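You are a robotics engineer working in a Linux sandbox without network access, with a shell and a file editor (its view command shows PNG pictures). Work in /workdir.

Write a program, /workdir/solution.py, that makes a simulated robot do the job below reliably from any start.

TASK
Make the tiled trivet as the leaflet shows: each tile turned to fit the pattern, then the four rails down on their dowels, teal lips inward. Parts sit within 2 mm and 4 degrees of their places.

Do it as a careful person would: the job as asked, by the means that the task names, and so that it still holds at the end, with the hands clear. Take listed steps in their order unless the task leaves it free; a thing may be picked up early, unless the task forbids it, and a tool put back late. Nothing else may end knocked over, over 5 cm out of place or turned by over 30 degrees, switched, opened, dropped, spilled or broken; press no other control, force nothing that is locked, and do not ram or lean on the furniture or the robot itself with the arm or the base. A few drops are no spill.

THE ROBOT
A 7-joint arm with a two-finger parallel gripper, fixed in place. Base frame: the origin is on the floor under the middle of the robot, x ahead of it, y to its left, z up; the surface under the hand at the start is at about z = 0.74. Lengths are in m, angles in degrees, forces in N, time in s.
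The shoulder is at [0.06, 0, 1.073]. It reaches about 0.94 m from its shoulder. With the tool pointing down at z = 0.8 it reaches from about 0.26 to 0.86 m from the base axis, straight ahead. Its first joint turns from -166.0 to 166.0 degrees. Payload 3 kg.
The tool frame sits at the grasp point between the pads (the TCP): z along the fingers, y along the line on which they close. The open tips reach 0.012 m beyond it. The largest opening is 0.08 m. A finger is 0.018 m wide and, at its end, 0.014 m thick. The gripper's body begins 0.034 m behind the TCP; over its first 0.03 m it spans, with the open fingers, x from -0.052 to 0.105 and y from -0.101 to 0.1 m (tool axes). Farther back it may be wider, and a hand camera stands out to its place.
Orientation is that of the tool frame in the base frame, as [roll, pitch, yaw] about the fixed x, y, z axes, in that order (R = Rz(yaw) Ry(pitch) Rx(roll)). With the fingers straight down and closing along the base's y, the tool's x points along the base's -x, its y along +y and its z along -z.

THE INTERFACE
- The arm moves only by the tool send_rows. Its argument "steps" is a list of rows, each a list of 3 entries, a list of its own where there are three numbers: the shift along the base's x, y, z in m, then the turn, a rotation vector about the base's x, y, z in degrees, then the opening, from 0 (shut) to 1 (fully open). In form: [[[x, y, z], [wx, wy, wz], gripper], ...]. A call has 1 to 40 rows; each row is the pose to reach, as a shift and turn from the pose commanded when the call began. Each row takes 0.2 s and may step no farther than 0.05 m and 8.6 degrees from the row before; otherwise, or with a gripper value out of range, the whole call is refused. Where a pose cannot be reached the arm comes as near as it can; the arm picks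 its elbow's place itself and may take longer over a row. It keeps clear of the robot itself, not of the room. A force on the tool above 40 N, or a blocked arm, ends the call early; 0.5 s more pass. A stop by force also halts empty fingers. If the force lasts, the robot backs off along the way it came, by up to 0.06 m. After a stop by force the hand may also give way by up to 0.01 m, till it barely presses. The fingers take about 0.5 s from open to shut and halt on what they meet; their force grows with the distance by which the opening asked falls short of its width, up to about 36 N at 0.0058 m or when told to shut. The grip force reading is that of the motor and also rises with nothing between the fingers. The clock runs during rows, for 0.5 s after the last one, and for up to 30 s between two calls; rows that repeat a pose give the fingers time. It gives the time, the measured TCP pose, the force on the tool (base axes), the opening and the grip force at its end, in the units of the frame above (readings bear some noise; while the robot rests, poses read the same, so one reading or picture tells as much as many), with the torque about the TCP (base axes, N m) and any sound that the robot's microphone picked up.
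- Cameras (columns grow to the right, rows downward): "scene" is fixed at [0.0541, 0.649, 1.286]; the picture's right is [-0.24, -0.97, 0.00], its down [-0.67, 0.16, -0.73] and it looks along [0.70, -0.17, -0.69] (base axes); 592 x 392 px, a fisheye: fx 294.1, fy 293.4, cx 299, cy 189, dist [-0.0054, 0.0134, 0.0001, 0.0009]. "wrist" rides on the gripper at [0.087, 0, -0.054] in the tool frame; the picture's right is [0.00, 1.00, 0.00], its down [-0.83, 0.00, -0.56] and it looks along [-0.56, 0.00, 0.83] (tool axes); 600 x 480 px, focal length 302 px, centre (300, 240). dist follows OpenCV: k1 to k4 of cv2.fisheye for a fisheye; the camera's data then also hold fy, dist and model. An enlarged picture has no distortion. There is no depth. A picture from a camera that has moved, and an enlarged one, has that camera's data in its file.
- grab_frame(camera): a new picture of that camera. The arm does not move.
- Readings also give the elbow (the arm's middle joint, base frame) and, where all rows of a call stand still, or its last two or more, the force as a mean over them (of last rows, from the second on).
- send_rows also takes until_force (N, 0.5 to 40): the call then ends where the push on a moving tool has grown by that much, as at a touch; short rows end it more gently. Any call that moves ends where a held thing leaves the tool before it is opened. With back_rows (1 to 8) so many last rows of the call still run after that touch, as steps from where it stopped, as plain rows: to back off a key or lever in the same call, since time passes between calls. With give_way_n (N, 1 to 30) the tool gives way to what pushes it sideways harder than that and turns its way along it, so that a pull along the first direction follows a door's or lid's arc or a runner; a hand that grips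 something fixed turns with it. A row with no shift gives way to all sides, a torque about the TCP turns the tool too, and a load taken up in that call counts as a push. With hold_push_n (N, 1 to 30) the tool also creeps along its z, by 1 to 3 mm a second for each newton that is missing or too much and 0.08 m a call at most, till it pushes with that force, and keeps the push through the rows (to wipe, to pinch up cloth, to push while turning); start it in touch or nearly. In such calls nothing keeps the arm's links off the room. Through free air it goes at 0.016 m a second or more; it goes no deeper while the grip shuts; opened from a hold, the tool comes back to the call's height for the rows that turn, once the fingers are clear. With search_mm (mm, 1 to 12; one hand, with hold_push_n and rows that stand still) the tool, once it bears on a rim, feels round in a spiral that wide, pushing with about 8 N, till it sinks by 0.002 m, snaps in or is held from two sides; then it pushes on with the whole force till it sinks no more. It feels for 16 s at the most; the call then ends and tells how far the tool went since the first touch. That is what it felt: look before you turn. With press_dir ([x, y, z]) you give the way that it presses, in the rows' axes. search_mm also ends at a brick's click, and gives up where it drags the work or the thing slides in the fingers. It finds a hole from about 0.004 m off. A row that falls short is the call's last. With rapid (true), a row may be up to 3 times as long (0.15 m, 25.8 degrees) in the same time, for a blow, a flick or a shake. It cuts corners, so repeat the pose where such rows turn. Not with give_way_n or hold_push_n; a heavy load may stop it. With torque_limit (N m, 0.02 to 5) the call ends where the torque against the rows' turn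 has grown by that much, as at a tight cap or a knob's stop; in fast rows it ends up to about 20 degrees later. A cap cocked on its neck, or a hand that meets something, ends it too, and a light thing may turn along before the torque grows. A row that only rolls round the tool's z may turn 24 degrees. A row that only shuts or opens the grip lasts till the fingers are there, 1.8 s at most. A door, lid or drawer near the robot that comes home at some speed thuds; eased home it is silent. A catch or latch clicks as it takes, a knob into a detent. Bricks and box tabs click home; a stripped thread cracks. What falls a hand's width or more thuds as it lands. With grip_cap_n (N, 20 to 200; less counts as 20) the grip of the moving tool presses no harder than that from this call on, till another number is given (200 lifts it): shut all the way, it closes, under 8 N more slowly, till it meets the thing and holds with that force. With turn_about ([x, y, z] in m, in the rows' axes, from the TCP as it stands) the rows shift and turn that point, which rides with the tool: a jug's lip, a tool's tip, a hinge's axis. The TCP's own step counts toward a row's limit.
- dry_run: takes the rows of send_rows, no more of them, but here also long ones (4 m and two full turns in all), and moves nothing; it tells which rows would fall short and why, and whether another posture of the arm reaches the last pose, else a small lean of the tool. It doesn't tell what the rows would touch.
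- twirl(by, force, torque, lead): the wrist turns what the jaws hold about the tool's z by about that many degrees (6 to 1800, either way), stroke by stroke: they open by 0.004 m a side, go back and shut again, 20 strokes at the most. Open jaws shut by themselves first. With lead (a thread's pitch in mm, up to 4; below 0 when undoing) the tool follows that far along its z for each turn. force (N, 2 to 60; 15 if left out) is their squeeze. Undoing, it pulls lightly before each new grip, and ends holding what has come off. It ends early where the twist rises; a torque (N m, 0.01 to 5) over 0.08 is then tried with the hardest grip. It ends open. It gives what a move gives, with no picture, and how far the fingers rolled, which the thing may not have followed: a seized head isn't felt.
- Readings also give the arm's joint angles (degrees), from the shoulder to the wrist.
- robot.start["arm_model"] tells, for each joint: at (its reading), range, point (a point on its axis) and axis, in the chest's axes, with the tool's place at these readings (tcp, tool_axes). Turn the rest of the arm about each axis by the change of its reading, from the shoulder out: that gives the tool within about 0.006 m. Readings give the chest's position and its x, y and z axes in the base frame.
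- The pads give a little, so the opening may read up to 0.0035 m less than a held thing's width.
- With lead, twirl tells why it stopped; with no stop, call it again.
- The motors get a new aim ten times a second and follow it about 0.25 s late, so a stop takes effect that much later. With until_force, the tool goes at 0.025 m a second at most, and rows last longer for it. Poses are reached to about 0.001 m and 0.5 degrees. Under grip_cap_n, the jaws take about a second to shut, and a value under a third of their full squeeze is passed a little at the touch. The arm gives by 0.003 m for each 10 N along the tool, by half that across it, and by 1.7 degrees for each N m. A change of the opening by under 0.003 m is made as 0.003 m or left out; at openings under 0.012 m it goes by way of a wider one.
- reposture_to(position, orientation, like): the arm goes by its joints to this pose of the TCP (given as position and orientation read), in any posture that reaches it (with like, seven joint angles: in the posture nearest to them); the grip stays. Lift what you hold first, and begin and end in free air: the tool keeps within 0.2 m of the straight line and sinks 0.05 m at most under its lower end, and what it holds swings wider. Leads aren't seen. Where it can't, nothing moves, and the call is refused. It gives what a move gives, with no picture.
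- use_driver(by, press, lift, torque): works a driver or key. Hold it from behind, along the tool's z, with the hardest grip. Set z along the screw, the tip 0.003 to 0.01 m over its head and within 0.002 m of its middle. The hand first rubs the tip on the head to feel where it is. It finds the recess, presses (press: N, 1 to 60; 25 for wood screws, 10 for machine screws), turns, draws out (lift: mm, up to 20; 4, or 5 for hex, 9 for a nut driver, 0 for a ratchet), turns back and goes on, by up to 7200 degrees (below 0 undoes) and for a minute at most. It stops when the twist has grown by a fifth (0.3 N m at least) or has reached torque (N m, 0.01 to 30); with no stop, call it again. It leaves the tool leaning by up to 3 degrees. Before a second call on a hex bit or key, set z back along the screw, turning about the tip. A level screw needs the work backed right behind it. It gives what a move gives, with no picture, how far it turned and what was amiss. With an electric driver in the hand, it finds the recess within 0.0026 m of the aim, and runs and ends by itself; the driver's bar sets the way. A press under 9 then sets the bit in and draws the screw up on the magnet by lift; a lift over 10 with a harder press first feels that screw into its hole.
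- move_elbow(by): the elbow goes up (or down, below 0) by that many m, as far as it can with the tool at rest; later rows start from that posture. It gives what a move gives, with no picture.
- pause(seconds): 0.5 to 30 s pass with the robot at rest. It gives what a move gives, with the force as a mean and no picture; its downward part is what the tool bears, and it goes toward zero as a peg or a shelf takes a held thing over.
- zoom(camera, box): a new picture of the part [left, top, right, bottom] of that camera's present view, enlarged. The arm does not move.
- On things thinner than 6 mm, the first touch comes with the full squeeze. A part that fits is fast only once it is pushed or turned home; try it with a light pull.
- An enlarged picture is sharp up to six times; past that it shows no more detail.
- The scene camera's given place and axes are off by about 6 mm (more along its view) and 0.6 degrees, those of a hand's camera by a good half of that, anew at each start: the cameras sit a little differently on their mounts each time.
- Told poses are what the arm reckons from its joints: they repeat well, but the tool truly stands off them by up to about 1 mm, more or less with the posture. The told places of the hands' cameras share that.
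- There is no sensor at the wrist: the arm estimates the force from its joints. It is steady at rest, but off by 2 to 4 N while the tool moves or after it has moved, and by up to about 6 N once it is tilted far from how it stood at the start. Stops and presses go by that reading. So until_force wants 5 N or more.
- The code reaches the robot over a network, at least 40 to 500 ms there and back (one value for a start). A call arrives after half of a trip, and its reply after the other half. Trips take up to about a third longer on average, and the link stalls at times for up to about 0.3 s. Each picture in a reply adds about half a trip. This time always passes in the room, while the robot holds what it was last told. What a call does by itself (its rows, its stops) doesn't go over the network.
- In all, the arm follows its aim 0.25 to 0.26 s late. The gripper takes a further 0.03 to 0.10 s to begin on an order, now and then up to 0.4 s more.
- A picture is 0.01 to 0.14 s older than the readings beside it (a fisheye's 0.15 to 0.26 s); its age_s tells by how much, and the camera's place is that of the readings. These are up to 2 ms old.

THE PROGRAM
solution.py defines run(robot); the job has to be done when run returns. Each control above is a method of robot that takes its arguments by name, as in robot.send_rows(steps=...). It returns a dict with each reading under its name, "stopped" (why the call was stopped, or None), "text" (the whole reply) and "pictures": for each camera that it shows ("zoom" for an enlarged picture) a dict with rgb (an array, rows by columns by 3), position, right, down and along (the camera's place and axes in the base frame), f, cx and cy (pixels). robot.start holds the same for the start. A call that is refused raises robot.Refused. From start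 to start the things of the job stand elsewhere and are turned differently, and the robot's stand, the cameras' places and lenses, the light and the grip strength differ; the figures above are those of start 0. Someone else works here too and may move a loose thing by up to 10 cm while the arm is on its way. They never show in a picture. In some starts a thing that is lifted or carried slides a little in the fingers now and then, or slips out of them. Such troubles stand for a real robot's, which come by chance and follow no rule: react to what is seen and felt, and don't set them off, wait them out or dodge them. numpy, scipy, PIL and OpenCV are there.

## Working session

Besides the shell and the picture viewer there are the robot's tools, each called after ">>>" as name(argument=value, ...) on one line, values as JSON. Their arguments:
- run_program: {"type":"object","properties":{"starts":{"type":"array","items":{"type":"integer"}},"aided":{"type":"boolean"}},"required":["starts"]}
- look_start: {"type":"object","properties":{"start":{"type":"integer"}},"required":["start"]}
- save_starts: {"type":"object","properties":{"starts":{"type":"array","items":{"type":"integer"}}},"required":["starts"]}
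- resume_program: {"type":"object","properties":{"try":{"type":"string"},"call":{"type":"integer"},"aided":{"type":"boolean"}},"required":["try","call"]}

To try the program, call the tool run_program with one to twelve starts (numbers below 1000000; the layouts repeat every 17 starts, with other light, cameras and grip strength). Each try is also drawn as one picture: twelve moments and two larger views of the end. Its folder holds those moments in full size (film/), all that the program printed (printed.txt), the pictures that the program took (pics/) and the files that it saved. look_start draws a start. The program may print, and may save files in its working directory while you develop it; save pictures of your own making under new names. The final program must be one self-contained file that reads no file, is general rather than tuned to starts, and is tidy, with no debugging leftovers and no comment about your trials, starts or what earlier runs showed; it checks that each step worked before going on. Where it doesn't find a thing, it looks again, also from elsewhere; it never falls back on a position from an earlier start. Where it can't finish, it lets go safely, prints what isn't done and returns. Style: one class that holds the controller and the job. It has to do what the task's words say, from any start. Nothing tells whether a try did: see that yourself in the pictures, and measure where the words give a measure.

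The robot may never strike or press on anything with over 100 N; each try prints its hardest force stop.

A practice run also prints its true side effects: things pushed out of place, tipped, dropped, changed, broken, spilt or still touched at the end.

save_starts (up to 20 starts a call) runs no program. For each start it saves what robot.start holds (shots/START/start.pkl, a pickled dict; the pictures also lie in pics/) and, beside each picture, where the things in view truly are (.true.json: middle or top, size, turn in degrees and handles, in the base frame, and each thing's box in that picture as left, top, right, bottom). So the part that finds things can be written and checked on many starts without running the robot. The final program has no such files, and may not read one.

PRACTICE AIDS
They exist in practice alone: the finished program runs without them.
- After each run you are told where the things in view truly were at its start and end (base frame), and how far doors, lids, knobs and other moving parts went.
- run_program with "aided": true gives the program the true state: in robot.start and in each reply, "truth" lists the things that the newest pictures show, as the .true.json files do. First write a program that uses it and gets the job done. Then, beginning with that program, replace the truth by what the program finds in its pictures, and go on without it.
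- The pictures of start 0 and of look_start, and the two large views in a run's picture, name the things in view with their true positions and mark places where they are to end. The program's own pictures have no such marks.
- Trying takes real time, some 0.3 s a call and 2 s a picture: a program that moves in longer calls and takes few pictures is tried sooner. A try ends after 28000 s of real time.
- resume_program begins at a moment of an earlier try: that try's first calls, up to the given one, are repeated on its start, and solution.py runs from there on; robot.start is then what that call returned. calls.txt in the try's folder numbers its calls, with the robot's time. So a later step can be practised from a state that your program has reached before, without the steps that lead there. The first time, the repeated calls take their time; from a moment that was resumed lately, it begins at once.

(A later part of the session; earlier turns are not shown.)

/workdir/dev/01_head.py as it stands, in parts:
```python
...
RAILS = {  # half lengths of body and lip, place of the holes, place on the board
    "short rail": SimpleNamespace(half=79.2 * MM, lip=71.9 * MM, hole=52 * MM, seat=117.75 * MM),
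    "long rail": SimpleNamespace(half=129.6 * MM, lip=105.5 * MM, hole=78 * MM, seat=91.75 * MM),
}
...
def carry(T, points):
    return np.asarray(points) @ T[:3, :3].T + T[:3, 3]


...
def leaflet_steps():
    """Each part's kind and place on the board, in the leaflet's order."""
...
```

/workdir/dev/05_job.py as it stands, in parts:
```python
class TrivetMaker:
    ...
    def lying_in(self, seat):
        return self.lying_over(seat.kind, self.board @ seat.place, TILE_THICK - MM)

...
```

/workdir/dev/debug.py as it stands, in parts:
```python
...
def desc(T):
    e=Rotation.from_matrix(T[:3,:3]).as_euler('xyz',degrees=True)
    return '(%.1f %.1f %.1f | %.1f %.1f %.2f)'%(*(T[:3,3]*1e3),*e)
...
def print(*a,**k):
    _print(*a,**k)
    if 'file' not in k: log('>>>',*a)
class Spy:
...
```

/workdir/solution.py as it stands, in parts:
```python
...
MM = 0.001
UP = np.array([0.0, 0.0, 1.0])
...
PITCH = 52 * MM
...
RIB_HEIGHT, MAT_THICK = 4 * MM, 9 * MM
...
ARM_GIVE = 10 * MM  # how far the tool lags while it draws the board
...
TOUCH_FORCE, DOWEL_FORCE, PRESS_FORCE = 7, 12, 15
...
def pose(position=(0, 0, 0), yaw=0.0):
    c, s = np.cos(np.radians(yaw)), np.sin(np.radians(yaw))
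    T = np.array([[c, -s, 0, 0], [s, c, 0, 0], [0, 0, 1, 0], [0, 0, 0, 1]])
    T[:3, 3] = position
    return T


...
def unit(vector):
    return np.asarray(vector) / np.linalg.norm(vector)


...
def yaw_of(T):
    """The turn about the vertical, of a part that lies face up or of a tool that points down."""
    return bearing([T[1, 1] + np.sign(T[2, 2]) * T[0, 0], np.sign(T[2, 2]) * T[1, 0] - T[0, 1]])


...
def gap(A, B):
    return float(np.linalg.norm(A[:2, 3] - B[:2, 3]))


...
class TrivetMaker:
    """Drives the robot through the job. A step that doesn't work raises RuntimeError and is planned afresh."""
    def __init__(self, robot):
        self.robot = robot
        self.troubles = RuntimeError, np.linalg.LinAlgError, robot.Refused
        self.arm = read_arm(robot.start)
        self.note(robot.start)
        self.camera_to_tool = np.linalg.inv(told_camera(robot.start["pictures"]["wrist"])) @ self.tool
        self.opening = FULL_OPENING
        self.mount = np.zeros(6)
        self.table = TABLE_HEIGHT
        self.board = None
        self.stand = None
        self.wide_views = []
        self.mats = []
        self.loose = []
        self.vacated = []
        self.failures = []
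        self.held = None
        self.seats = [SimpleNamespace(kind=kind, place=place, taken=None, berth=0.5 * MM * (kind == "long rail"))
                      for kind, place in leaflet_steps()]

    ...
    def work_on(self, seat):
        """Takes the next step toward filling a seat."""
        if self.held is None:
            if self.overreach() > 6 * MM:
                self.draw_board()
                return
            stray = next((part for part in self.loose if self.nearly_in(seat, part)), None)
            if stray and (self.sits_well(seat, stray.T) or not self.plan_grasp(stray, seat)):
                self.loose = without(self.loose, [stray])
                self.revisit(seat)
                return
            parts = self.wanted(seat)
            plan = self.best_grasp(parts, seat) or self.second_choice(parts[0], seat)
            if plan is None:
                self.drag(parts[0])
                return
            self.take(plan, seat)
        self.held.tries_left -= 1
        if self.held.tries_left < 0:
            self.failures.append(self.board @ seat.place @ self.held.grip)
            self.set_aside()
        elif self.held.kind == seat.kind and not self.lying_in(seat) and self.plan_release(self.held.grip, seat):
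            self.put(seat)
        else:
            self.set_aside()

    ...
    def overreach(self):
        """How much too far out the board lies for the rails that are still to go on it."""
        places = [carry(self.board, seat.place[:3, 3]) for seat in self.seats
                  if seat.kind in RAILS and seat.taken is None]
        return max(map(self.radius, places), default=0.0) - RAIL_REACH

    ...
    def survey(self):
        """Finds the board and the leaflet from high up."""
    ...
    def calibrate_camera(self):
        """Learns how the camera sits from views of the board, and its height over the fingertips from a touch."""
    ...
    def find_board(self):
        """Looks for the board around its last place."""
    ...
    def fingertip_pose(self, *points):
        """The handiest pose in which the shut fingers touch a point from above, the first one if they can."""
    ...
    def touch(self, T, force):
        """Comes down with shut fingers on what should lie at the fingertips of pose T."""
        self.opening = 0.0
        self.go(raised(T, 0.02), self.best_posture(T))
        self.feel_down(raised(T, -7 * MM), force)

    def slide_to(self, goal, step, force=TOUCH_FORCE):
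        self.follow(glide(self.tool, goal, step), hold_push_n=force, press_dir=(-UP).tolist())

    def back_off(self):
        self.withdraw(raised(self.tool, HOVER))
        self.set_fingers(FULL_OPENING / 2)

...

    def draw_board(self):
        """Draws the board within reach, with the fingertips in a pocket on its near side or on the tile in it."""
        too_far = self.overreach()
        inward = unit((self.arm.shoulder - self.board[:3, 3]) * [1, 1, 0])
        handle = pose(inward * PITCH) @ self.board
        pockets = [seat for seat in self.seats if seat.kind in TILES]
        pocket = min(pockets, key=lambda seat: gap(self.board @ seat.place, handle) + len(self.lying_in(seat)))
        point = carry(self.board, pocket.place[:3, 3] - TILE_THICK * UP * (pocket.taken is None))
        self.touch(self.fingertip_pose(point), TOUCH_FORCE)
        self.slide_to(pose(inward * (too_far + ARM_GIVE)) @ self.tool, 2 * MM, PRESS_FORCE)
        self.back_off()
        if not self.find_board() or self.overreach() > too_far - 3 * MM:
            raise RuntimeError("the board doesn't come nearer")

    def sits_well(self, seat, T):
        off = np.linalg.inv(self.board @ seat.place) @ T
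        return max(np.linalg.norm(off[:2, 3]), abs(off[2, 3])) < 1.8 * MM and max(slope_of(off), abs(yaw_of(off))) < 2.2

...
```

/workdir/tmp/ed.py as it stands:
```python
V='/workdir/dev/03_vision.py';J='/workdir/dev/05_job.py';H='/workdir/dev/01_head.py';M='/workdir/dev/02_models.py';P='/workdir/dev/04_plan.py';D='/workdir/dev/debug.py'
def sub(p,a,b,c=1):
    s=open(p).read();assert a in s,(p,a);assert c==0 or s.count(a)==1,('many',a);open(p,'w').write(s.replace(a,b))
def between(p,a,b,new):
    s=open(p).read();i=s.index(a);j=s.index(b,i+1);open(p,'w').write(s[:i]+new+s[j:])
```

View /workdir/tmp/o.png

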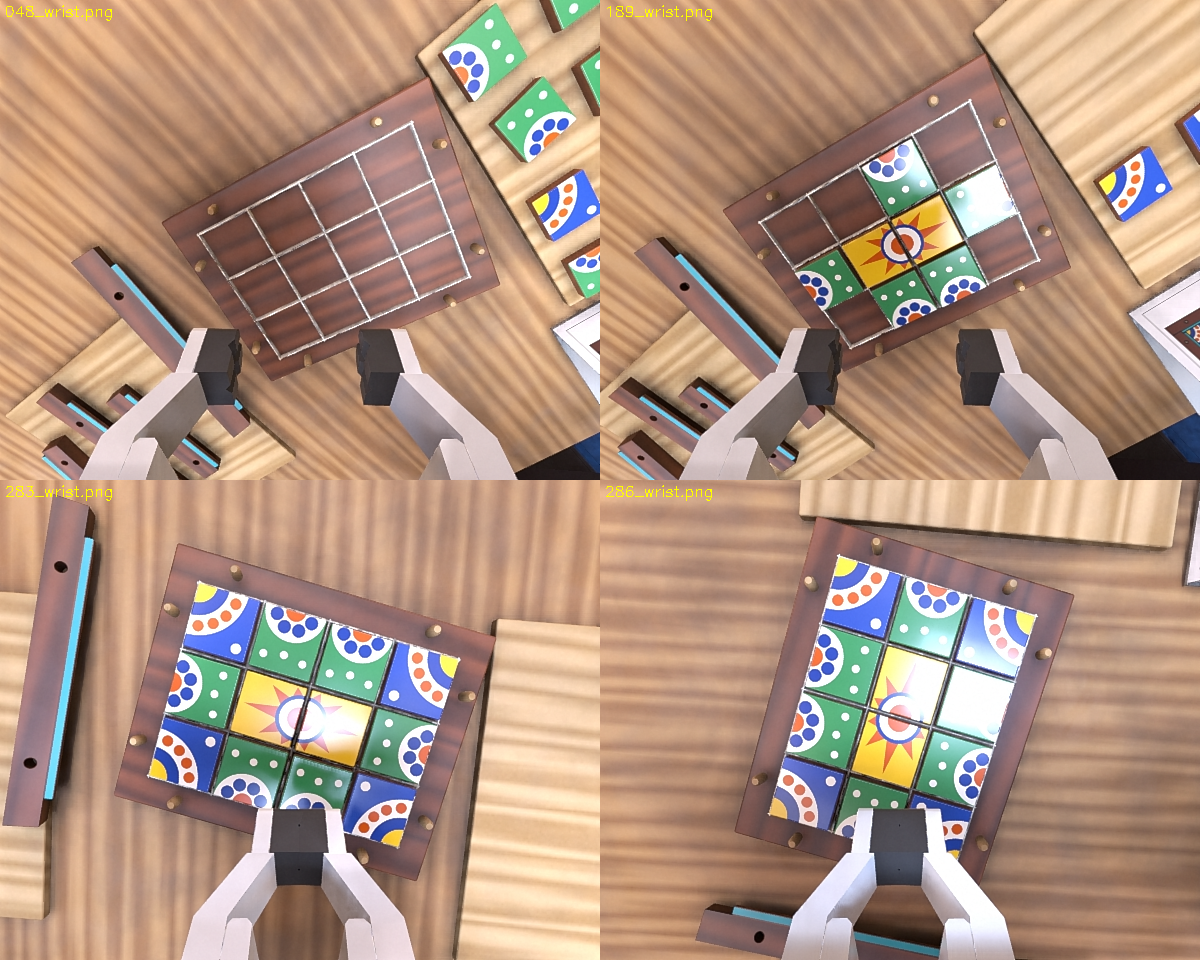

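```bash
cd /workdir && python - <<'EOF'
import sys;sys.path.insert(0,'/workdir/tmp')
from ed import *
between(J,'    def draw_board(self):','    def sits_well(self','''    def draw_board(self):
        """Draws the board within reach under the fingertips, in line with its middle so that it doesn't turn."""
        self.draws_left -= 1
        too_far = self.overreach()
        inward = unit((self.arm.shoulder - self.board[:3, 3]) * [1, 1, 0])
        self.touch(self.fingertip_pose(self.board[:3, 3] + inward * PITCH + RIB_HEIGHT * UP), TOUCH_FORCE)
        self.slide_to(pose(inward * (too_far + ARM_GIVE)) @ self.tool, 2 * MM, PRESS_FORCE)
        self.back_off()
        if not self.find_board() or self.overreach() > too_far - 3 * MM:
            raise RuntimeError("the board doesn't come nearer")

''')
sub(J,"            if self.overreach() > 6 * MM:\n","            if self.draws_left and self.overreach() > 6 * MM:\n")
sub(J,"        self.board = None\n        self.stand = None\n","        self.board = None\n        self.draws_left = 3\n        self.stand = None\n")
EOF
cat dev/build.py; cat > dev/drawonly.py <<'EOF'

def run(robot):
    m=TrivetMaker(Spy(robot))
    m.survey();m.calibrate_camera();b=m.board.copy();o=m.overreach()
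    try: m.draw_board()
    except RuntimeError as e: print(e)
    print('over %.1f -> %.1f moved %.1f turned %.1f'%(o*1e3,m.overreach()*1e3,gap(b,m.board)*1e3,yaw_of(m.board)-yaw_of(b)),desc(m.board))
EOF
python dev/build.py dev/debug.py dev/drawonly.py; tail -8 solution.py
```

```text
import glob,sys
s=''.join(open(f).read() for f in sorted(glob.glob('/workdir/dev/0[1-5]_*.py')))
for f in sys.argv[1:]: s+=open(f).read()
open('/workdir/solution.py','w').write(s)
    finally: pickle.dump(STATES,open('states.pkl','wb'));log('cpu total',time.process_time())

def run(robot):
    m=TrivetMaker(Spy(robot))
    m.survey();m.calibrate_camera();b=m.board.copy();o=m.overreach()
    try: m.draw_board()
    except RuntimeError as e: print(e)
    print('over %.1f -> %.1f moved %.1f turned %.1f'%(o*1e3,m.overreach()*1e3,gap(b,m.board)*1e3,yaw_of(m.board)-yaw_of(b)),desc(m.board))
```

>>> run_program(starts=[32,49,1052,1018])

```text
start 32: the program ran to its end; ended at 71 s after 29 calls; force stops 0; side effects: none; picture: runs/042_start32/film.png
truly, at the start (base frame, m): blue tile middle [0.689, 0.149, 0.752], turned -12.0 degrees; green tile middle [0.71, 0.349, 0.754], turned 45.0 degrees; green tile middle [0.667, 0.404, 0.754], turned -36.0 degrees; blue tile middle [0.6, 0.349, 0.754], turned -136.0 degrees; green tile middle [0.871, 0.332, 0.752], turned -29.0 degrees; yellow tile middle [0.71, 0.239, 0.754], turned 43.0 degrees; yellow tile middle [0.765, 0.294, 0.754], turned 133.0 degrees; green tile middle [0.765, 0.405, 0.754], turned 43.0 degrees; blue tile middle [0.655, 0.294, 0.754], turned 138.0 degrees; green tile middle [0.544, 0.294, 0.754], turned 133.0 degrees; green tile middle [0.71, 0.46, 0.754], turned -132.0 degrees; blue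 tile middle [0.6, 0.239, 0.754], turned -133.0 degrees; long rail middle [0.407, 0.712, 0.754], turned -141.0 degrees; long rail middle [0.241, 0.763, 0.756], turned -135.0 degrees; short rail middle [0.284, 0.72, 0.756], turned -135.0 degrees; short rail middle [0.182, 0.821, 0.756], turned 34.0 degrees
truly, at the end (base frame, m): blue tile middle [0.689, 0.149, 0.752], turned -12.0 degrees; green tile middle [0.71, 0.349, 0.754], turned 45.0 degrees; green tile middle [0.667, 0.404, 0.754], turned -36.0 degrees; blue tile middle [0.6, 0.349, 0.754], turned -136.0 degrees; yellow tile middle [0.71, 0.239, 0.754], turned 43.0 degrees; green tile middle [0.765, 0.405, 0.754], turned 43.0 degrees; blue tile middle [0.655, 0.294, 0.754], turned 138.0 degrees; green tile middle [0.544, 0.294, 0.754], turned 133.0 degrees; green tile middle [0.71, 0.46, 0.754], turned -132.0 degrees; blue tile middle [0.6, 0.239, 0.754], turned -133.0 degrees; long rail middle [0.407, 0.712, 0.754], turned -141.0 degrees; long rail middle [0.241, 0.763, 0.756], turned -135.0 degrees; short rail middle [0.284, 0.72, 0.756], turned -135.0 degrees; short rail middle [0.182, 0.821, 0.756], turned 34.0 degrees; trivet base middle [0.541, 0.583, 0.756], turned 135.0 degrees; tile board middle [0.682, 0.322, 0.744], turned 135.0 degrees
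over 42.8 -> 37.9 moved 4.9 turned -0.0 (541.7 583.4 760.6 | 0.0 0.0 135.06)

start 49: the program ran to its end; ended at 83 s after 30 calls; force stops 1, the hardest at 40 N; side effects: none; picture: runs/042_start49/film.png
truly, at the start (base frame, m): blue tile middle [0.689, 0.149, 0.752], turned -12.0 degrees; green tile middle [0.71, 0.349, 0.754], turned 45.0 degrees; green tile middle [0.667, 0.404, 0.754], turned -36.0 degrees; blue tile middle [0.6, 0.349, 0.754], turned -136.0 degrees; green tile middle [0.871, 0.332, 0.752], turned -29.0 degrees; yellow tile middle [0.71, 0.239, 0.754], turned 43.0 degrees; yellow tile middle [0.765, 0.294, 0.754], turned 133.0 degrees; green tile middle [0.765, 0.405, 0.754], turned 43.0 degrees; blue tile middle [0.655, 0.294, 0.754], turned 138.0 degrees; green tile middle [0.544, 0.294, 0.754], turned 133.0 degrees; green tile middle [0.71, 0.46, 0.754], turned -132.0 degrees; blue tile middle [0.6, 0.239, 0.754], turned -133.0 degrees; long rail middle [0.407, 0.712, 0.754], turned -141.0 degrees; long rail middle [0.241, 0.763, 0.756], turned -135.0 degrees; short rail middle [0.284, 0.72, 0.756], turned -135.0 degrees; short rail middle [0.182, 0.821, 0.756], turned 34.0 degrees
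truly, at the end (base frame, m): blue tile middle [0.689, 0.149, 0.752], turned -12.0 degrees; green tile middle [0.71, 0.349, 0.754], turned 45.0 degrees; green tile middle [0.667, 0.404, 0.754], turned -36.0 degrees; blue tile middle [0.6, 0.349, 0.754], turned -136.0 degrees; green tile middle [0.871, 0.332, 0.752], turned -29.0 degrees; yellow tile middle [0.71, 0.239, 0.754], turned 43.0 degrees; green tile middle [0.765, 0.405, 0.754], turned 43.0 degrees; blue tile middle [0.655, 0.294, 0.754], turned 138.0 degrees; green tile middle [0.544, 0.294, 0.754], turned 133.0 degrees; green tile middle [0.71, 0.46, 0.754], turned -132.0 degrees; blue tile middle [0.6, 0.239, 0.754], turned -133.0 degrees; long rail middle [0.407, 0.712, 0.754], turned -141.0 degrees; long rail middle [0.241, 0.763, 0.756], turned -135.0 degrees; short rail middle [0.284, 0.72, 0.756], turned -135.0 degrees; short rail middle [0.182, 0.821, 0.756], turned 34.0 degrees; trivet base middle [0.544, 0.586, 0.756], turned 135.0 degrees
the board doesn't come nearer
over 41.9 -> 41.2 moved 0.7 turned 0.0 (544.5 585.1 760.1 | 0.0 0.0 135.24)

start 1052: the program ran to its end; ended at 76 s after 29 calls; force stops 1, the hardest at 40 N; side effects: none; picture: runs/042_start1052/film.png
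truly, at the start (base frame, m): blue tile middle [0.689, 0.149, 0.752], turned -12.0 degrees; green tile middle [0.71, 0.349, 0.754], turned 45.0 degrees; green tile middle [0.667, 0.404, 0.754], turned -36.0 degrees; blue tile middle [0.6, 0.349, 0.754], turned -136.0 degrees; green tile middle [0.871, 0.332, 0.752], turned -29.0 degrees; yellow tile middle [0.71, 0.239, 0.754], turned 43.0 degrees; yellow tile middle [0.765, 0.294, 0.754], turned 133.0 degrees; green tile middle [0.765, 0.404, 0.754], turned 43.0 degrees; blue tile middle [0.655, 0.294, 0.754], turned 138.0 degrees; green tile middle [0.544, 0.294, 0.754], turned 133.0 degrees; green tile middle [0.71, 0.46, 0.754], turned -132.0 degrees; blue tile middle [0.6, 0.239, 0.754], turned -133.0 degrees; long rail middle [0.407, 0.712, 0.754], turned -141.0 degrees; long rail middle [0.241, 0.763, 0.756], turned -135.0 degrees; short rail middle [0.284, 0.72, 0.756], turned -135.0 degrees; short rail middle [0.183, 0.821, 0.756], turned 34.0 degrees
truly, at the end (base frame, m): green tile middle [0.71, 0.349, 0.754], turned 45.0 degrees; green tile middle [0.667, 0.404, 0.754], turned -36.0 degrees; blue tile middle [0.6, 0.349, 0.754], turned -136.0 degrees; green tile middle [0.871, 0.332, 0.752], turned -29.0 degrees; yellow tile middle [0.765, 0.294, 0.754], turned 133.0 degrees; green tile middle [0.765, 0.404, 0.754], turned 43.0 degrees; green tile middle [0.544, 0.294, 0.754], turned 133.0 degrees; green tile middle [0.71, 0.46, 0.754], turned -132.0 degrees; long rail middle [0.407, 0.712, 0.754], turned -141.0 degrees; long rail middle [0.241, 0.763, 0.756], turned -135.0 degrees; short rail middle [0.284, 0.72, 0.756], turned -135.0 degrees; short rail middle [0.183, 0.821, 0.756], turned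 34.0 degrees; trivet base middle [0.543, 0.586, 0.756], turned 135.0 degrees; tile board middle [0.682, 0.322, 0.744], turned 135.0 degrees; rail board middle [0.262, 0.742, 0.744], turned 135.0 degrees; tiled trivet leaflet middle [0.545, 0.085, 0.873], turned 135.0 degrees
the board doesn't come nearer
over 42.2 -> 40.6 moved 1.6 turned -0.1 (543.7 585.1 760.7 | 0.0 0.0 134.67)

start 1018: the program ran to its end; ended at 70 s after 30 calls; force stops 0; side effects: none; picture: runs/042_start1018/film.png
truly, at the start (base frame, m): blue tile middle [0.689, 0.149, 0.752], turned -12.0 degrees; green tile middle [0.71, 0.349, 0.754], turned 45.0 degrees; green tile middle [0.667, 0.404, 0.754], turned -36.0 degrees; blue tile middle [0.6, 0.349, 0.754], turned -136.0 degrees; green tile middle [0.871, 0.332, 0.752], turned -29.0 degrees; yellow tile middle [0.71, 0.239, 0.754], turned 43.0 degrees; yellow tile middle [0.765, 0.294, 0.754], turned 133.0 degrees; green tile middle [0.765, 0.404, 0.754], turned 43.0 degrees; blue tile middle [0.655, 0.294, 0.754], turned 138.0 degrees; green tile middle [0.544, 0.294, 0.754], turned 133.0 degrees; green tile middle [0.71, 0.46, 0.754], turned -132.0 degrees; blue tile middle [0.6, 0.239, 0.754], turned -133.0 degrees; long rail middle [0.407, 0.712, 0.754], turned -141.0 degrees; long rail middle [0.241, 0.763, 0.756], turned -135.0 degrees; short rail middle [0.284, 0.72, 0.756], turned -135.0 degrees; short rail middle [0.183, 0.821, 0.756], turned 34.0 degrees
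truly, at the end (base frame, m): blue tile middle [0.689, 0.149, 0.752], turned -12.0 degrees; green tile middle [0.667, 0.404, 0.754], turned -36.0 degrees; blue tile middle [0.6, 0.349, 0.754], turned -136.0 degrees; green tile middle [0.871, 0.332, 0.752], turned -29.0 degrees; yellow tile middle [0.71, 0.239, 0.754], turned 43.0 degrees; green tile middle [0.765, 0.404, 0.754], turned 43.0 degrees; green tile middle [0.71, 0.46, 0.754], turned -132.0 degrees; long rail middle [0.407, 0.712, 0.754], turned -141.0 degrees; long rail middle [0.241, 0.763, 0.756], turned -135.0 degrees; short rail middle [0.284, 0.72, 0.756], turned -135.0 degrees; short rail middle [0.183, 0.821, 0.756], turned 34.0 degrees; trivet base middle [0.544, 0.586, 0.756], turned 135.0 degrees; tile board middle [0.682, 0.322, 0.744], turned 135.0 degrees; rail board middle [0.262, 0.742, 0.744], turned 135.0 degrees; tiled trivet leaflet middle [0.545, 0.085, 0.873], turned 135.0 degrees
the board doesn't come nearer
over 42.0 -> 41.4 moved 0.7 turned 0.0 (542.5 587.3 760.0 | 0.0 0.0 135.37)
```

```bash
cd /workdir && for s in 32 49 1052 1018; do grep -B1 -A1 "hold_push" runs/042_start$s/log.txt | cut -c1-330; echo; done
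```

```text
   #24 t60 send_rows n15 d[ -0.1   0.2 -27. ] w[-0.1 -0.1  0. ] g0.00 {'until_force': 7} -> [512.1 546.7 776.2] q[  23   59   36   83  -40   51 -160] F[-1.2, -2.0, -0.3] w0.0000 stopped in row 14: the force on the tool changed by as much as was asked; the commanded pose now lies on the r 
   #25 t66 send_rows n28 d[-33.6 -40.7   0. ] w[0. 0. 0.] g0.00 {'hold_push_n': 15, 'press_dir': [-0.0, -0.0, -1.0]} -> [482.  510.6 772.7] q[  18   53   36   97  -42   44 -156] F[4.9, 8.6, 15.2] w0.0000  
   #26 t67 send_rows n3 d[ 0.  0. 38.] w[0. 0. 0.] g0.00  -> [477.9 506.2 800.1] q[  17   49   38   99  -40   46 -156] F[0.5, -0.3, -2.1] w0.0000  

   #25 t70 send_rows n15 d[  0.2   0.2 -26.7] w[-0.  -0.   0.1] g0.00 {'until_force': 7} -> [511.2 545.7 775.2] q[  46   51    5   86   -5   43 -177] F[0.1, 0.0, 0.9] w0.0000 stopped in row 14: the force on the tool changed by as much as was asked; the commanded pose now lies on the r 
   #26 t76 send_rows n27 d[-33.1 -40.    0. ] w[0. 0. 0.] g0.00 {'hold_push_n': 15, 'press_dir': [-0.0, -0.0, -1.0]} -> [484.7 514.8 771.9] q[  46   46    5   98   -6   37 -176] F[0.1, -0.7, 3.8] w0.0000 stopped in row 24: the force on the tool passed its limit at 40 N (the readings are from after the stop); the  
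   #27 t78 send_rows n3 d[ 0.  0. 38.] w[0. 0. 0.] g0.00  -> [485.3 514.4 809.4] q[  45   41    6   99   -7   40 -176] F[-0.7, 1.3, 0.6] w0.0000  

   #24 t64 send_rows n15 d[  0.3   0.1 -26.8] w[-0.1 -0.   0. ] g0.00 {'until_force': 7} -> [511.4 546.7 776.5] q[ 32  54  23  85 -26  46  14] F[-2.0, -1.8, 2.6] w0.0000 stopped in row 14: the force on the tool changed by as much as was asked; the commanded pose now lies on the r 
   #25 t70 send_rows n28 d[-33.3 -40.3   0. ] w[0. 0. 0.] g0.00 {'hold_push_n': 15, 'press_dir': [-0.0, -0.0, -1.0]} -> [484.1 514.6 772.9] q[ 30  48  23  97 -27  40  16] F[-1.3, 0.8, 3.2] w0.0000 stopped in row 25: the force on the tool passed its limit at 40 N (the readings are from after the stop); the  
   #26 t72 send_rows n3 d[ 0.  0. 38.] w[0. 0. 0.] g0.00  -> [484.8 514.  810.7] q[ 28  44  24  99 -25  42  15] F[-0.3, -1.1, -0.2] w0.0000  

   #25 t59 send_rows n15 d[ -0.    0.1 -27.2] w[-0.1  0.   0. ] g0.00 {'until_force': 7} -> [509.7 547.2 776. ] q[ 60  52 -11  86  13  44  -7] F[-0.1, 0.8, 3.3] w0.0000 stopped in row 14: the force on the tool changed by as much as was asked; the commanded pose now lies on the r 
   #26 t66 send_rows n27 d[-33.  -40.1   0. ] w[0. 0. 0.] g0.00 {'hold_push_n': 15, 'press_dir': [-0.0, -0.0, -1.0]} -> [480.1 509.5 772.4] q[ 60  45 -11 100  13  36  -8] F[3.1, 3.1, 12.9] w0.0000  
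   #27 t67 send_rows n3 d[ 0.  0. 38.] w[0. 0. 0.] g0.00  -> [477.2 507.3 803.9] q[ 61  41 -11 102  12  39  -7] F[-0.3, -1.0, 2.1] w0.0000  
```

```bash
cd /workdir && python - <<'EOF'
import sys;sys.path.insert(0,'/workdir/tmp')
from ed import *
between(J,'    def draw_board(self):','    def sits_well(self','''    def draw_board(self):
        """Draws the board within reach under the fingertips, by the seat that lies best in line with the pull."""
        self.draws_left -= 1
        too_far = self.overreach()
        inward = unit((self.arm.shoulder - self.board[:3, 3]) * [1, 1, 0])
        handle = pose(inward * 2 * PITCH) @ self.board
        seat = min(self.seats, key=lambda seat: gap(self.board @ seat.place, handle) + len(self.lying_in(seat)))
        point = seat.place[:3, 3] * [1, 1, seat.taken is not None]
        if seat.kind in RAILS:
            point -= 5 * MM * seat.place[:3, 1]  # clear of the outer rib, on which the fingertips would slide
        self.touch(self.fingertip_pose(carry(self.board, point)), TOUCH_FORCE)
        self.slide_to(pose(inward * (too_far + ARM_GIVE)) @ self.tool, 2 * MM, PRESS_FORCE)
        self.back_off()
        if not self.find_board() or self.overreach() > too_far - 3 * MM:
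            raise RuntimeError("the board doesn't come nearer")

''')
EOF
python dev/build.py dev/debug.py dev/drawonly.py; python - <<'EOF'
import sys;sys.path.insert(0,'/workdir/dev')
from lib import *
for k,p in leaflet_steps()[12:]: print(k,(p[:3,3]*[1,1,False]-5*MM*p[:3,1])*1e3)
EOF
```

```text
short rail [122.75  -0.     0.  ]
short rail [-122.75    0.      0.  ]
long rail [ 0.   96.75  0.  ]
long rail [ -0.   -96.75   0.  ]
```

>>> run_program(starts=[32,49,1052])

```text
start 32: the program ran to its end; ended at 71 s after 29 calls; force stops 0; side effects: none; picture: runs/043_start32/film.png
truly, at the start (base frame, m): blue tile middle [0.689, 0.149, 0.752], turned -12.0 degrees; green tile middle [0.71, 0.349, 0.754], turned 45.0 degrees; green tile middle [0.667, 0.404, 0.754], turned -36.0 degrees; blue tile middle [0.6, 0.349, 0.754], turned -136.0 degrees; green tile middle [0.871, 0.332, 0.752], turned -29.0 degrees; yellow tile middle [0.71, 0.239, 0.754], turned 43.0 degrees; yellow tile middle [0.765, 0.294, 0.754], turned 133.0 degrees; green tile middle [0.765, 0.405, 0.754], turned 43.0 degrees; blue tile middle [0.655, 0.294, 0.754], turned 138.0 degrees; green tile middle [0.544, 0.294, 0.754], turned 133.0 degrees; green tile middle [0.71, 0.46, 0.754], turned -132.0 degrees; blue tile middle [0.6, 0.239, 0.754], turned -133.0 degrees; long rail middle [0.407, 0.712, 0.754], turned -141.0 degrees; long rail middle [0.241, 0.763, 0.756], turned -135.0 degrees; short rail middle [0.284, 0.72, 0.756], turned -135.0 degrees; short rail middle [0.182, 0.821, 0.756], turned 34.0 degrees
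truly, at the end (base frame, m): blue tile middle [0.689, 0.149, 0.752], turned -12.0 degrees; green tile middle [0.71, 0.349, 0.754], turned 45.0 degrees; green tile middle [0.667, 0.404, 0.754], turned -36.0 degrees; blue tile middle [0.6, 0.349, 0.754], turned -136.0 degrees; green tile middle [0.871, 0.332, 0.752], turned -29.0 degrees; yellow tile middle [0.71, 0.239, 0.754], turned 43.0 degrees; yellow tile middle [0.765, 0.294, 0.754], turned 133.0 degrees; green tile middle [0.765, 0.405, 0.754], turned 43.0 degrees; green tile middle [0.71, 0.46, 0.754], turned -132.0 degrees; long rail middle [0.407, 0.712, 0.754], turned -141.0 degrees; long rail middle [0.241, 0.763, 0.756], turned -135.0 degrees; short rail middle [0.284, 0.72, 0.756], turned -135.0 degrees; short rail middle [0.182, 0.821, 0.756], turned 34.0 degrees; trivet base middle [0.544, 0.586, 0.756], turned 135.0 degrees; tile board middle [0.682, 0.322, 0.744], turned 135.0 degrees; rail board middle [0.261, 0.743, 0.744], turned 135.0 degrees
the board doesn't come nearer
over 42.7 -> 41.7 moved 1.1 turned 0.2 (544.1 586.4 761.1 | 0.0 0.0 134.93)

start 49: the program ran to its end; ended at 83 s after 29 calls; force stops 0; side effects: none; picture: runs/043_start49/film.png
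truly, at the start (base frame, m): blue tile middle [0.689, 0.149, 0.752], turned -12.0 degrees; green tile middle [0.71, 0.349, 0.754], turned 45.0 degrees; green tile middle [0.667, 0.404, 0.754], turned -36.0 degrees; blue tile middle [0.6, 0.349, 0.754], turned -136.0 degrees; green tile middle [0.871, 0.332, 0.752], turned -29.0 degrees; yellow tile middle [0.71, 0.239, 0.754], turned 43.0 degrees; yellow tile middle [0.765, 0.294, 0.754], turned 133.0 degrees; green tile middle [0.765, 0.405, 0.754], turned 43.0 degrees; blue tile middle [0.655, 0.294, 0.754], turned 138.0 degrees; green tile middle [0.544, 0.294, 0.754], turned 133.0 degrees; green tile middle [0.71, 0.46, 0.754], turned -132.0 degrees; blue tile middle [0.6, 0.239, 0.754], turned -133.0 degrees; long rail middle [0.407, 0.712, 0.754], turned -141.0 degrees; long rail middle [0.241, 0.763, 0.756], turned -135.0 degrees; short rail middle [0.284, 0.72, 0.756], turned -135.0 degrees; short rail middle [0.182, 0.821, 0.756], turned 34.0 degrees
truly, at the end (base frame, m): blue tile middle [0.689, 0.149, 0.752], turned -12.0 degrees; green tile middle [0.71, 0.349, 0.754], turned 45.0 degrees; green tile middle [0.667, 0.404, 0.754], turned -36.0 degrees; blue tile middle [0.6, 0.349, 0.754], turned -136.0 degrees; green tile middle [0.871, 0.332, 0.752], turned -29.0 degrees; yellow tile middle [0.71, 0.239, 0.754], turned 43.0 degrees; green tile middle [0.765, 0.405, 0.754], turned 43.0 degrees; blue tile middle [0.655, 0.294, 0.754], turned 138.0 degrees; green tile middle [0.544, 0.294, 0.754], turned 133.0 degrees; green tile middle [0.71, 0.46, 0.754], turned -132.0 degrees; blue tile middle [0.6, 0.239, 0.754], turned -133.0 degrees; long rail middle [0.407, 0.712, 0.754], turned -141.0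 degrees; long rail middle [0.241, 0.763, 0.756], turned -135.0 degrees; short rail middle [0.284, 0.72, 0.756], turned -135.0 degrees; short rail middle [0.182, 0.821, 0.756], turned 34.0 degrees; trivet base middle [0.544, 0.587, 0.756], turned 135.0 degrees
the board doesn't come nearer
over 41.9 -> 42.0 moved 0.3 turned 0.0 (544.7 586.0 759.4 | 0.0 0.0 135.14)

start 1052: the program ran to its end; ended at 80 s after 30 calls; force stops 0; side effects: none; picture: runs/043_start1052/film.png
truly, at the start (base frame, m): blue tile middle [0.689, 0.149, 0.752], turned -12.0 degrees; green tile middle [0.71, 0.349, 0.754], turned 45.0 degrees; green tile middle [0.667, 0.404, 0.754], turned -36.0 degrees; blue tile middle [0.6, 0.349, 0.754], turned -136.0 degrees; green tile middle [0.871, 0.332, 0.752], turned -29.0 degrees; yellow tile middle [0.71, 0.239, 0.754], turned 43.0 degrees; yellow tile middle [0.765, 0.294, 0.754], turned 133.0 degrees; green tile middle [0.765, 0.404, 0.754], turned 43.0 degrees; blue tile middle [0.655, 0.294, 0.754], turned 138.0 degrees; green tile middle [0.544, 0.294, 0.754], turned 133.0 degrees; green tile middle [0.71, 0.46, 0.754], turned -132.0 degrees; blue tile middle [0.6, 0.239, 0.754], turned -133.0 degrees; long rail middle [0.407, 0.712, 0.754], turned -141.0 degrees; long rail middle [0.241, 0.763, 0.756], turned -135.0 degrees; short rail middle [0.284, 0.72, 0.756], turned -135.0 degrees; short rail middle [0.183, 0.821, 0.756], turned 34.0 degrees
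truly, at the end (base frame, m): blue tile middle [0.689, 0.149, 0.752], turned -12.0 degrees; green tile middle [0.71, 0.349, 0.754], turned 45.0 degrees; green tile middle [0.667, 0.404, 0.754], turned -36.0 degrees; blue tile middle [0.6, 0.349, 0.754], turned -136.0 degrees; yellow tile middle [0.71, 0.239, 0.754], turned 43.0 degrees; green tile middle [0.765, 0.404, 0.754], turned 43.0 degrees; blue tile middle [0.655, 0.294, 0.754], turned 138.0 degrees; green tile middle [0.544, 0.294, 0.754], turned 133.0 degrees; green tile middle [0.71, 0.46, 0.754], turned -132.0 degrees; blue tile middle [0.6, 0.239, 0.754], turned -133.0 degrees; long rail middle [0.407, 0.712, 0.754], turned -141.0 degrees; long rail middle [0.241, 0.763, 0.756], turned -135.0 degrees; short rail middle [0.284, 0.72, 0.756], turned -135.0 degrees; short rail middle [0.183, 0.821, 0.756], turned 34.0 degrees; trivet base middle [0.544, 0.587, 0.756], turned 135.0 degrees; tile board middle [0.682, 0.322, 0.744], turned 135.0 degrees
the board doesn't come nearer
over 42.2 -> 42.3 moved 0.2 turned 0.1 (544.4 586.6 760.7 | 0.0 0.0 134.85)
```

```bash
cd /workdir && for s in 32 49 1052; do grep -B1 -A1 "hold_push" runs/043_start$s/log.txt | cut -c1-230; echo; done; grep -h -B1 -A1 "hold_push" runs/03[123]*/log.txt | cut -c1-200 | head -60
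```

```text
   #24 t60 send_rows n15 d[ -0.   -0.  -26.6] w[-0.1 -0.1  0. ] g0.00 {'until_force': 7} -> [476.8 519.1 772.9] q[ 42  46  10  98 -12  37   8] F[-0.9, -2.0, -1.2] w0.0000 stopped in row 14: the force on the tool changed by as much
   #25 t66 send_rows n28 d[-33.6 -40.6   0. ] w[0. 0. 0.] g0.00 {'hold_push_n': 15, 'press_dir': [-0.0, -0.0, -1.0]} -> [448.1 483.6 753. ] q[ 42  42   9 109 -13  28  10] F[6.5, 4.8, 17.4] w0.0000  
   #26 t68 send_rows n3 d[ 0.  0. 38.] w[0. 0. 0.] g0.00  -> [443.  478.5 778.6] q[ 41  38  10 112 -12  31   9] F[0.8, -0.4, -2.9] w0.0000  

   #24 t70 send_rows n15 d[  0.3  -0.  -27. ] w[-0.1  0.1 -0. ] g0.00 {'until_force': 7} -> [476.4 517.1 771.6] q[  18   54   37   96  -43   45 -155] F[0.9, -0.5, 2.5] w0.0000 stopped in row 13: the force on the tool changed by as
   #25 t76 send_rows n27 d[-33.1 -40.    0. ] w[0. 0. 0.] g0.00 {'hold_push_n': 15, 'press_dir': [-0.0, -0.0, -1.0]} -> [447.5 482.2 751.7] q[  16   50   36  107  -46   38 -151] F[6.1, 10.3, 16.9] w0.0000  
   #26 t78 send_rows n3 d[ 0.  0. 38.] w[0. 0. 0.] g0.00  -> [443.2 476.6 780. ] q[  14   47   38  109  -44   40 -152] F[-0.3, 1.1, 0.0] w0.0000  

   #25 t67 send_rows n15 d[  0.   -0.2 -27. ] w[-0.  0. -0.] g0.00 {'until_force': 7} -> [475.5 518.6 772.7] q[  48   45    4   99   -4   37 -176] F[-1.5, -0.3, 2.2] w0.0000 stopped in row 13: the force on the tool changed by as m
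   #26 t74 send_rows n28 d[-33.2 -40.3   0. ] w[0. 0. 0.] g0.00 {'hold_push_n': 15, 'press_dir': [-0.0, -0.0, -1.0]} -> [447.  484.2 753.1] q[  47   42    4  110   -6   28 -175] F[8.0, 9.4, 14.7] w0.0000  
   #27 t75 send_rows n3 d[ 0.  0. 38.] w[0. 0. 0.] g0.00  -> [442.4 478.3 781.2] q[  46   37    5  112   -6   31 -175] F[-1.5, -0.6, -0.6] w0.0000  

   ROOM arm 17 hand 184
   #161 t350 send_rows n22 d[-37.6 -13.7   0. ] w[0. 0. 0.] g0.00 {'hold_push_n': 7, 'press_dir': [-0.0, -0.0, -1.0]} -> [820.6 313.8 774.3] q[  21   65    2   75   -7    5 -175] F[1.0, 0.6, 4.5] w0.0
   #162 t351 send_rows n3 d[-0.  -0.3 37.8] w[-0.  -0.2 -0.3] g0.00  -> [820.  313.4 810.1] q[  20   60    2   78   -8    7 -174] F[-1.0, 0.1, 4.4] w0.0000  
--
   #200 t447 send_rows n15 d[  0.3   0.2 -27. ] w[ 0.  -0.1  0.1] g0.00 {'until_force': 7} -> [567.3 647.4 785.5] q[ 51  73   4  45 -11  53  12] F[0.4, 0.2, 5.5] w0.0000 stopped in row 14: the force o
   #201 t449 send_rows n5 d[-1.9 -2.7 -0.1] w[3.4 2.6 0.1] g0.00 {'hold_push_n': 7, 'press_dir': [-0.0, -0.0, -1.0]} -> [565.9 644.1 786.5] q[49 70  6 51 -9 49 10] F[-2.4, -0.2, 6.1] w0.0000  
   #202 t450 send_rows n3 d[ 0.  0. 38.] w[0. 0. 0.] g0.00  -> [565.7 643.5 822.6] q[49 66  6 54 -9 51 10] F[-0.1, -0.7, 2.3] w0.0000  
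--
   #206 t456 send_rows n15 d[ -0.1  -0.1 -27.2] w[-0.2 -0.   0.1] g0.00 {'until_force': 7} -> [567.1 646.5 785.7] q[ 51  73   3  46 -11  53  13] F[-0.3, -0.9, 4.5] w0.0000 stopped in row 14: the force
   #207 t458 send_rows n5 d[-1.3  2.2 -1.8] w[3.3 2.8 1.1] g0.00 {'hold_push_n': 7, 'press_dir': [-0.0, -0.0, -1.0]} -> [565.4 648.2 783.8] q[49 72  6 48 -9 51 10] F[0.5, -1.9, 5.6] w0.0000  
   #208 t459 send_rows n3 d[-0.2 -0.2 37.9] w[-0.   0.1  0. ] g0.00  -> [565.1 648.4 820.7] q[49 67  7 52 -9 52 10] F[-0.4, -0.2, 4.4] w0.0000  
--
   #28 t90 send_rows n15 d[  0.1  -0.2 -27.1] w[0.1 0.1 0. ] g0.00 {'until_force': 7} -> [525.7 532.  772.9] q[ 38  52  13  86 -15  44 -15] F[0.0, -1.2, -0.4] w0.0000 stopped in row 13: the force on t
   #29 t95 send_rows n23 d[-27.2 -32.9   0. ] w[0. 0. 0.] g0.00 {'hold_push_n': 15, 'press_dir': [-0.0, -0.0, -1.0]} -> [504.1 505.8 772.9] q[ 37  47  13  97 -15  37 -14] F[9.2, 11.3, 14.4] w0.0000  
   #30 t96 send_rows n3 d[ 0.  0. 38.] w[0. 0. 0.] g0.00  -> [498.8 499.2 798.8] q[ 36  43  14  99 -15  40 -14] F[0.1, 0.1, -0.8] w0.0000  
--
   #35 t106 send_rows n15 d[ -0.    0.2 -27.2] w[-0.1 -0.  -0. ] g0.00 {'until_force': 7} -> [507.  505.8 773. ] q[ 40  47  10  96 -11  38   5] F[-1.2, -1.4, 0.6] w0.0000 stopped in row 14: the force 
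   #36 t108 send_rows n7 d[-7.2 -8.6  0. ] w[0. 0. 0.] g0.00 {'hold_push_n': 15, 'press_dir': [-0.0, -0.0, -1.0]} -> [504.2 503.  772.7] q[ 40  46  10  98 -12  36   5] F[5.6, 7.2, 13.7] w0.0000  
   #37 t109 send_rows n3 d[ 0.  0. 38.] w[0. 0. 0.] g0.00  -> [499.6 497.7 799.7] q[ 39  42  10 100 -11  39   5] F[0.9, 0.0, -2.4] w0.0000  
```

```bash
cd /workdir && python - <<'EOF'
import sys;sys.path.insert(0,'/workdir/tmp')
from ed import *
s=open('tmp/final_v4.py').read();old=s[s.index('    def draw_board(self):'):s.index('    def sits_well(self')]
between(J,'    def draw_board(self):','    def sits_well(self',old.replace('        too_far = self.overreach()\n','        self.draws_left -= 1\n        too_far = self.overreach()\n'))
EOF
python dev/build.py; diff tmp/final_v4.py solution.py; cat > dev/drawonly.py <<'EOF'

def run(robot):
    m=TrivetMaker(Spy(robot))
    m.survey();m.calibrate_camera();b=m.board.copy()
    while m.draws_left and m.overreach()>6*MM:
        o=m.overreach()
        try: m.draw_board()
        except RuntimeError as e: print(e)
        print('over %.1f -> %.1f moved %.1f turned %.1f'%(o*1e3,m.overreach()*1e3,gap(b,m.board)*1e3,yaw_of(m.board)-yaw_of(b)),desc(m.board))
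EOF
python dev/build.py dev/debug.py dev/drawonly.py
```

```text
876a877
>         self.draws_left = 3
927c928
<             if self.overreach() > 6 * MM:
---
>             if self.draws_left and self.overreach() > 6 * MM:
1669a1671
>         self.draws_left -= 1
```

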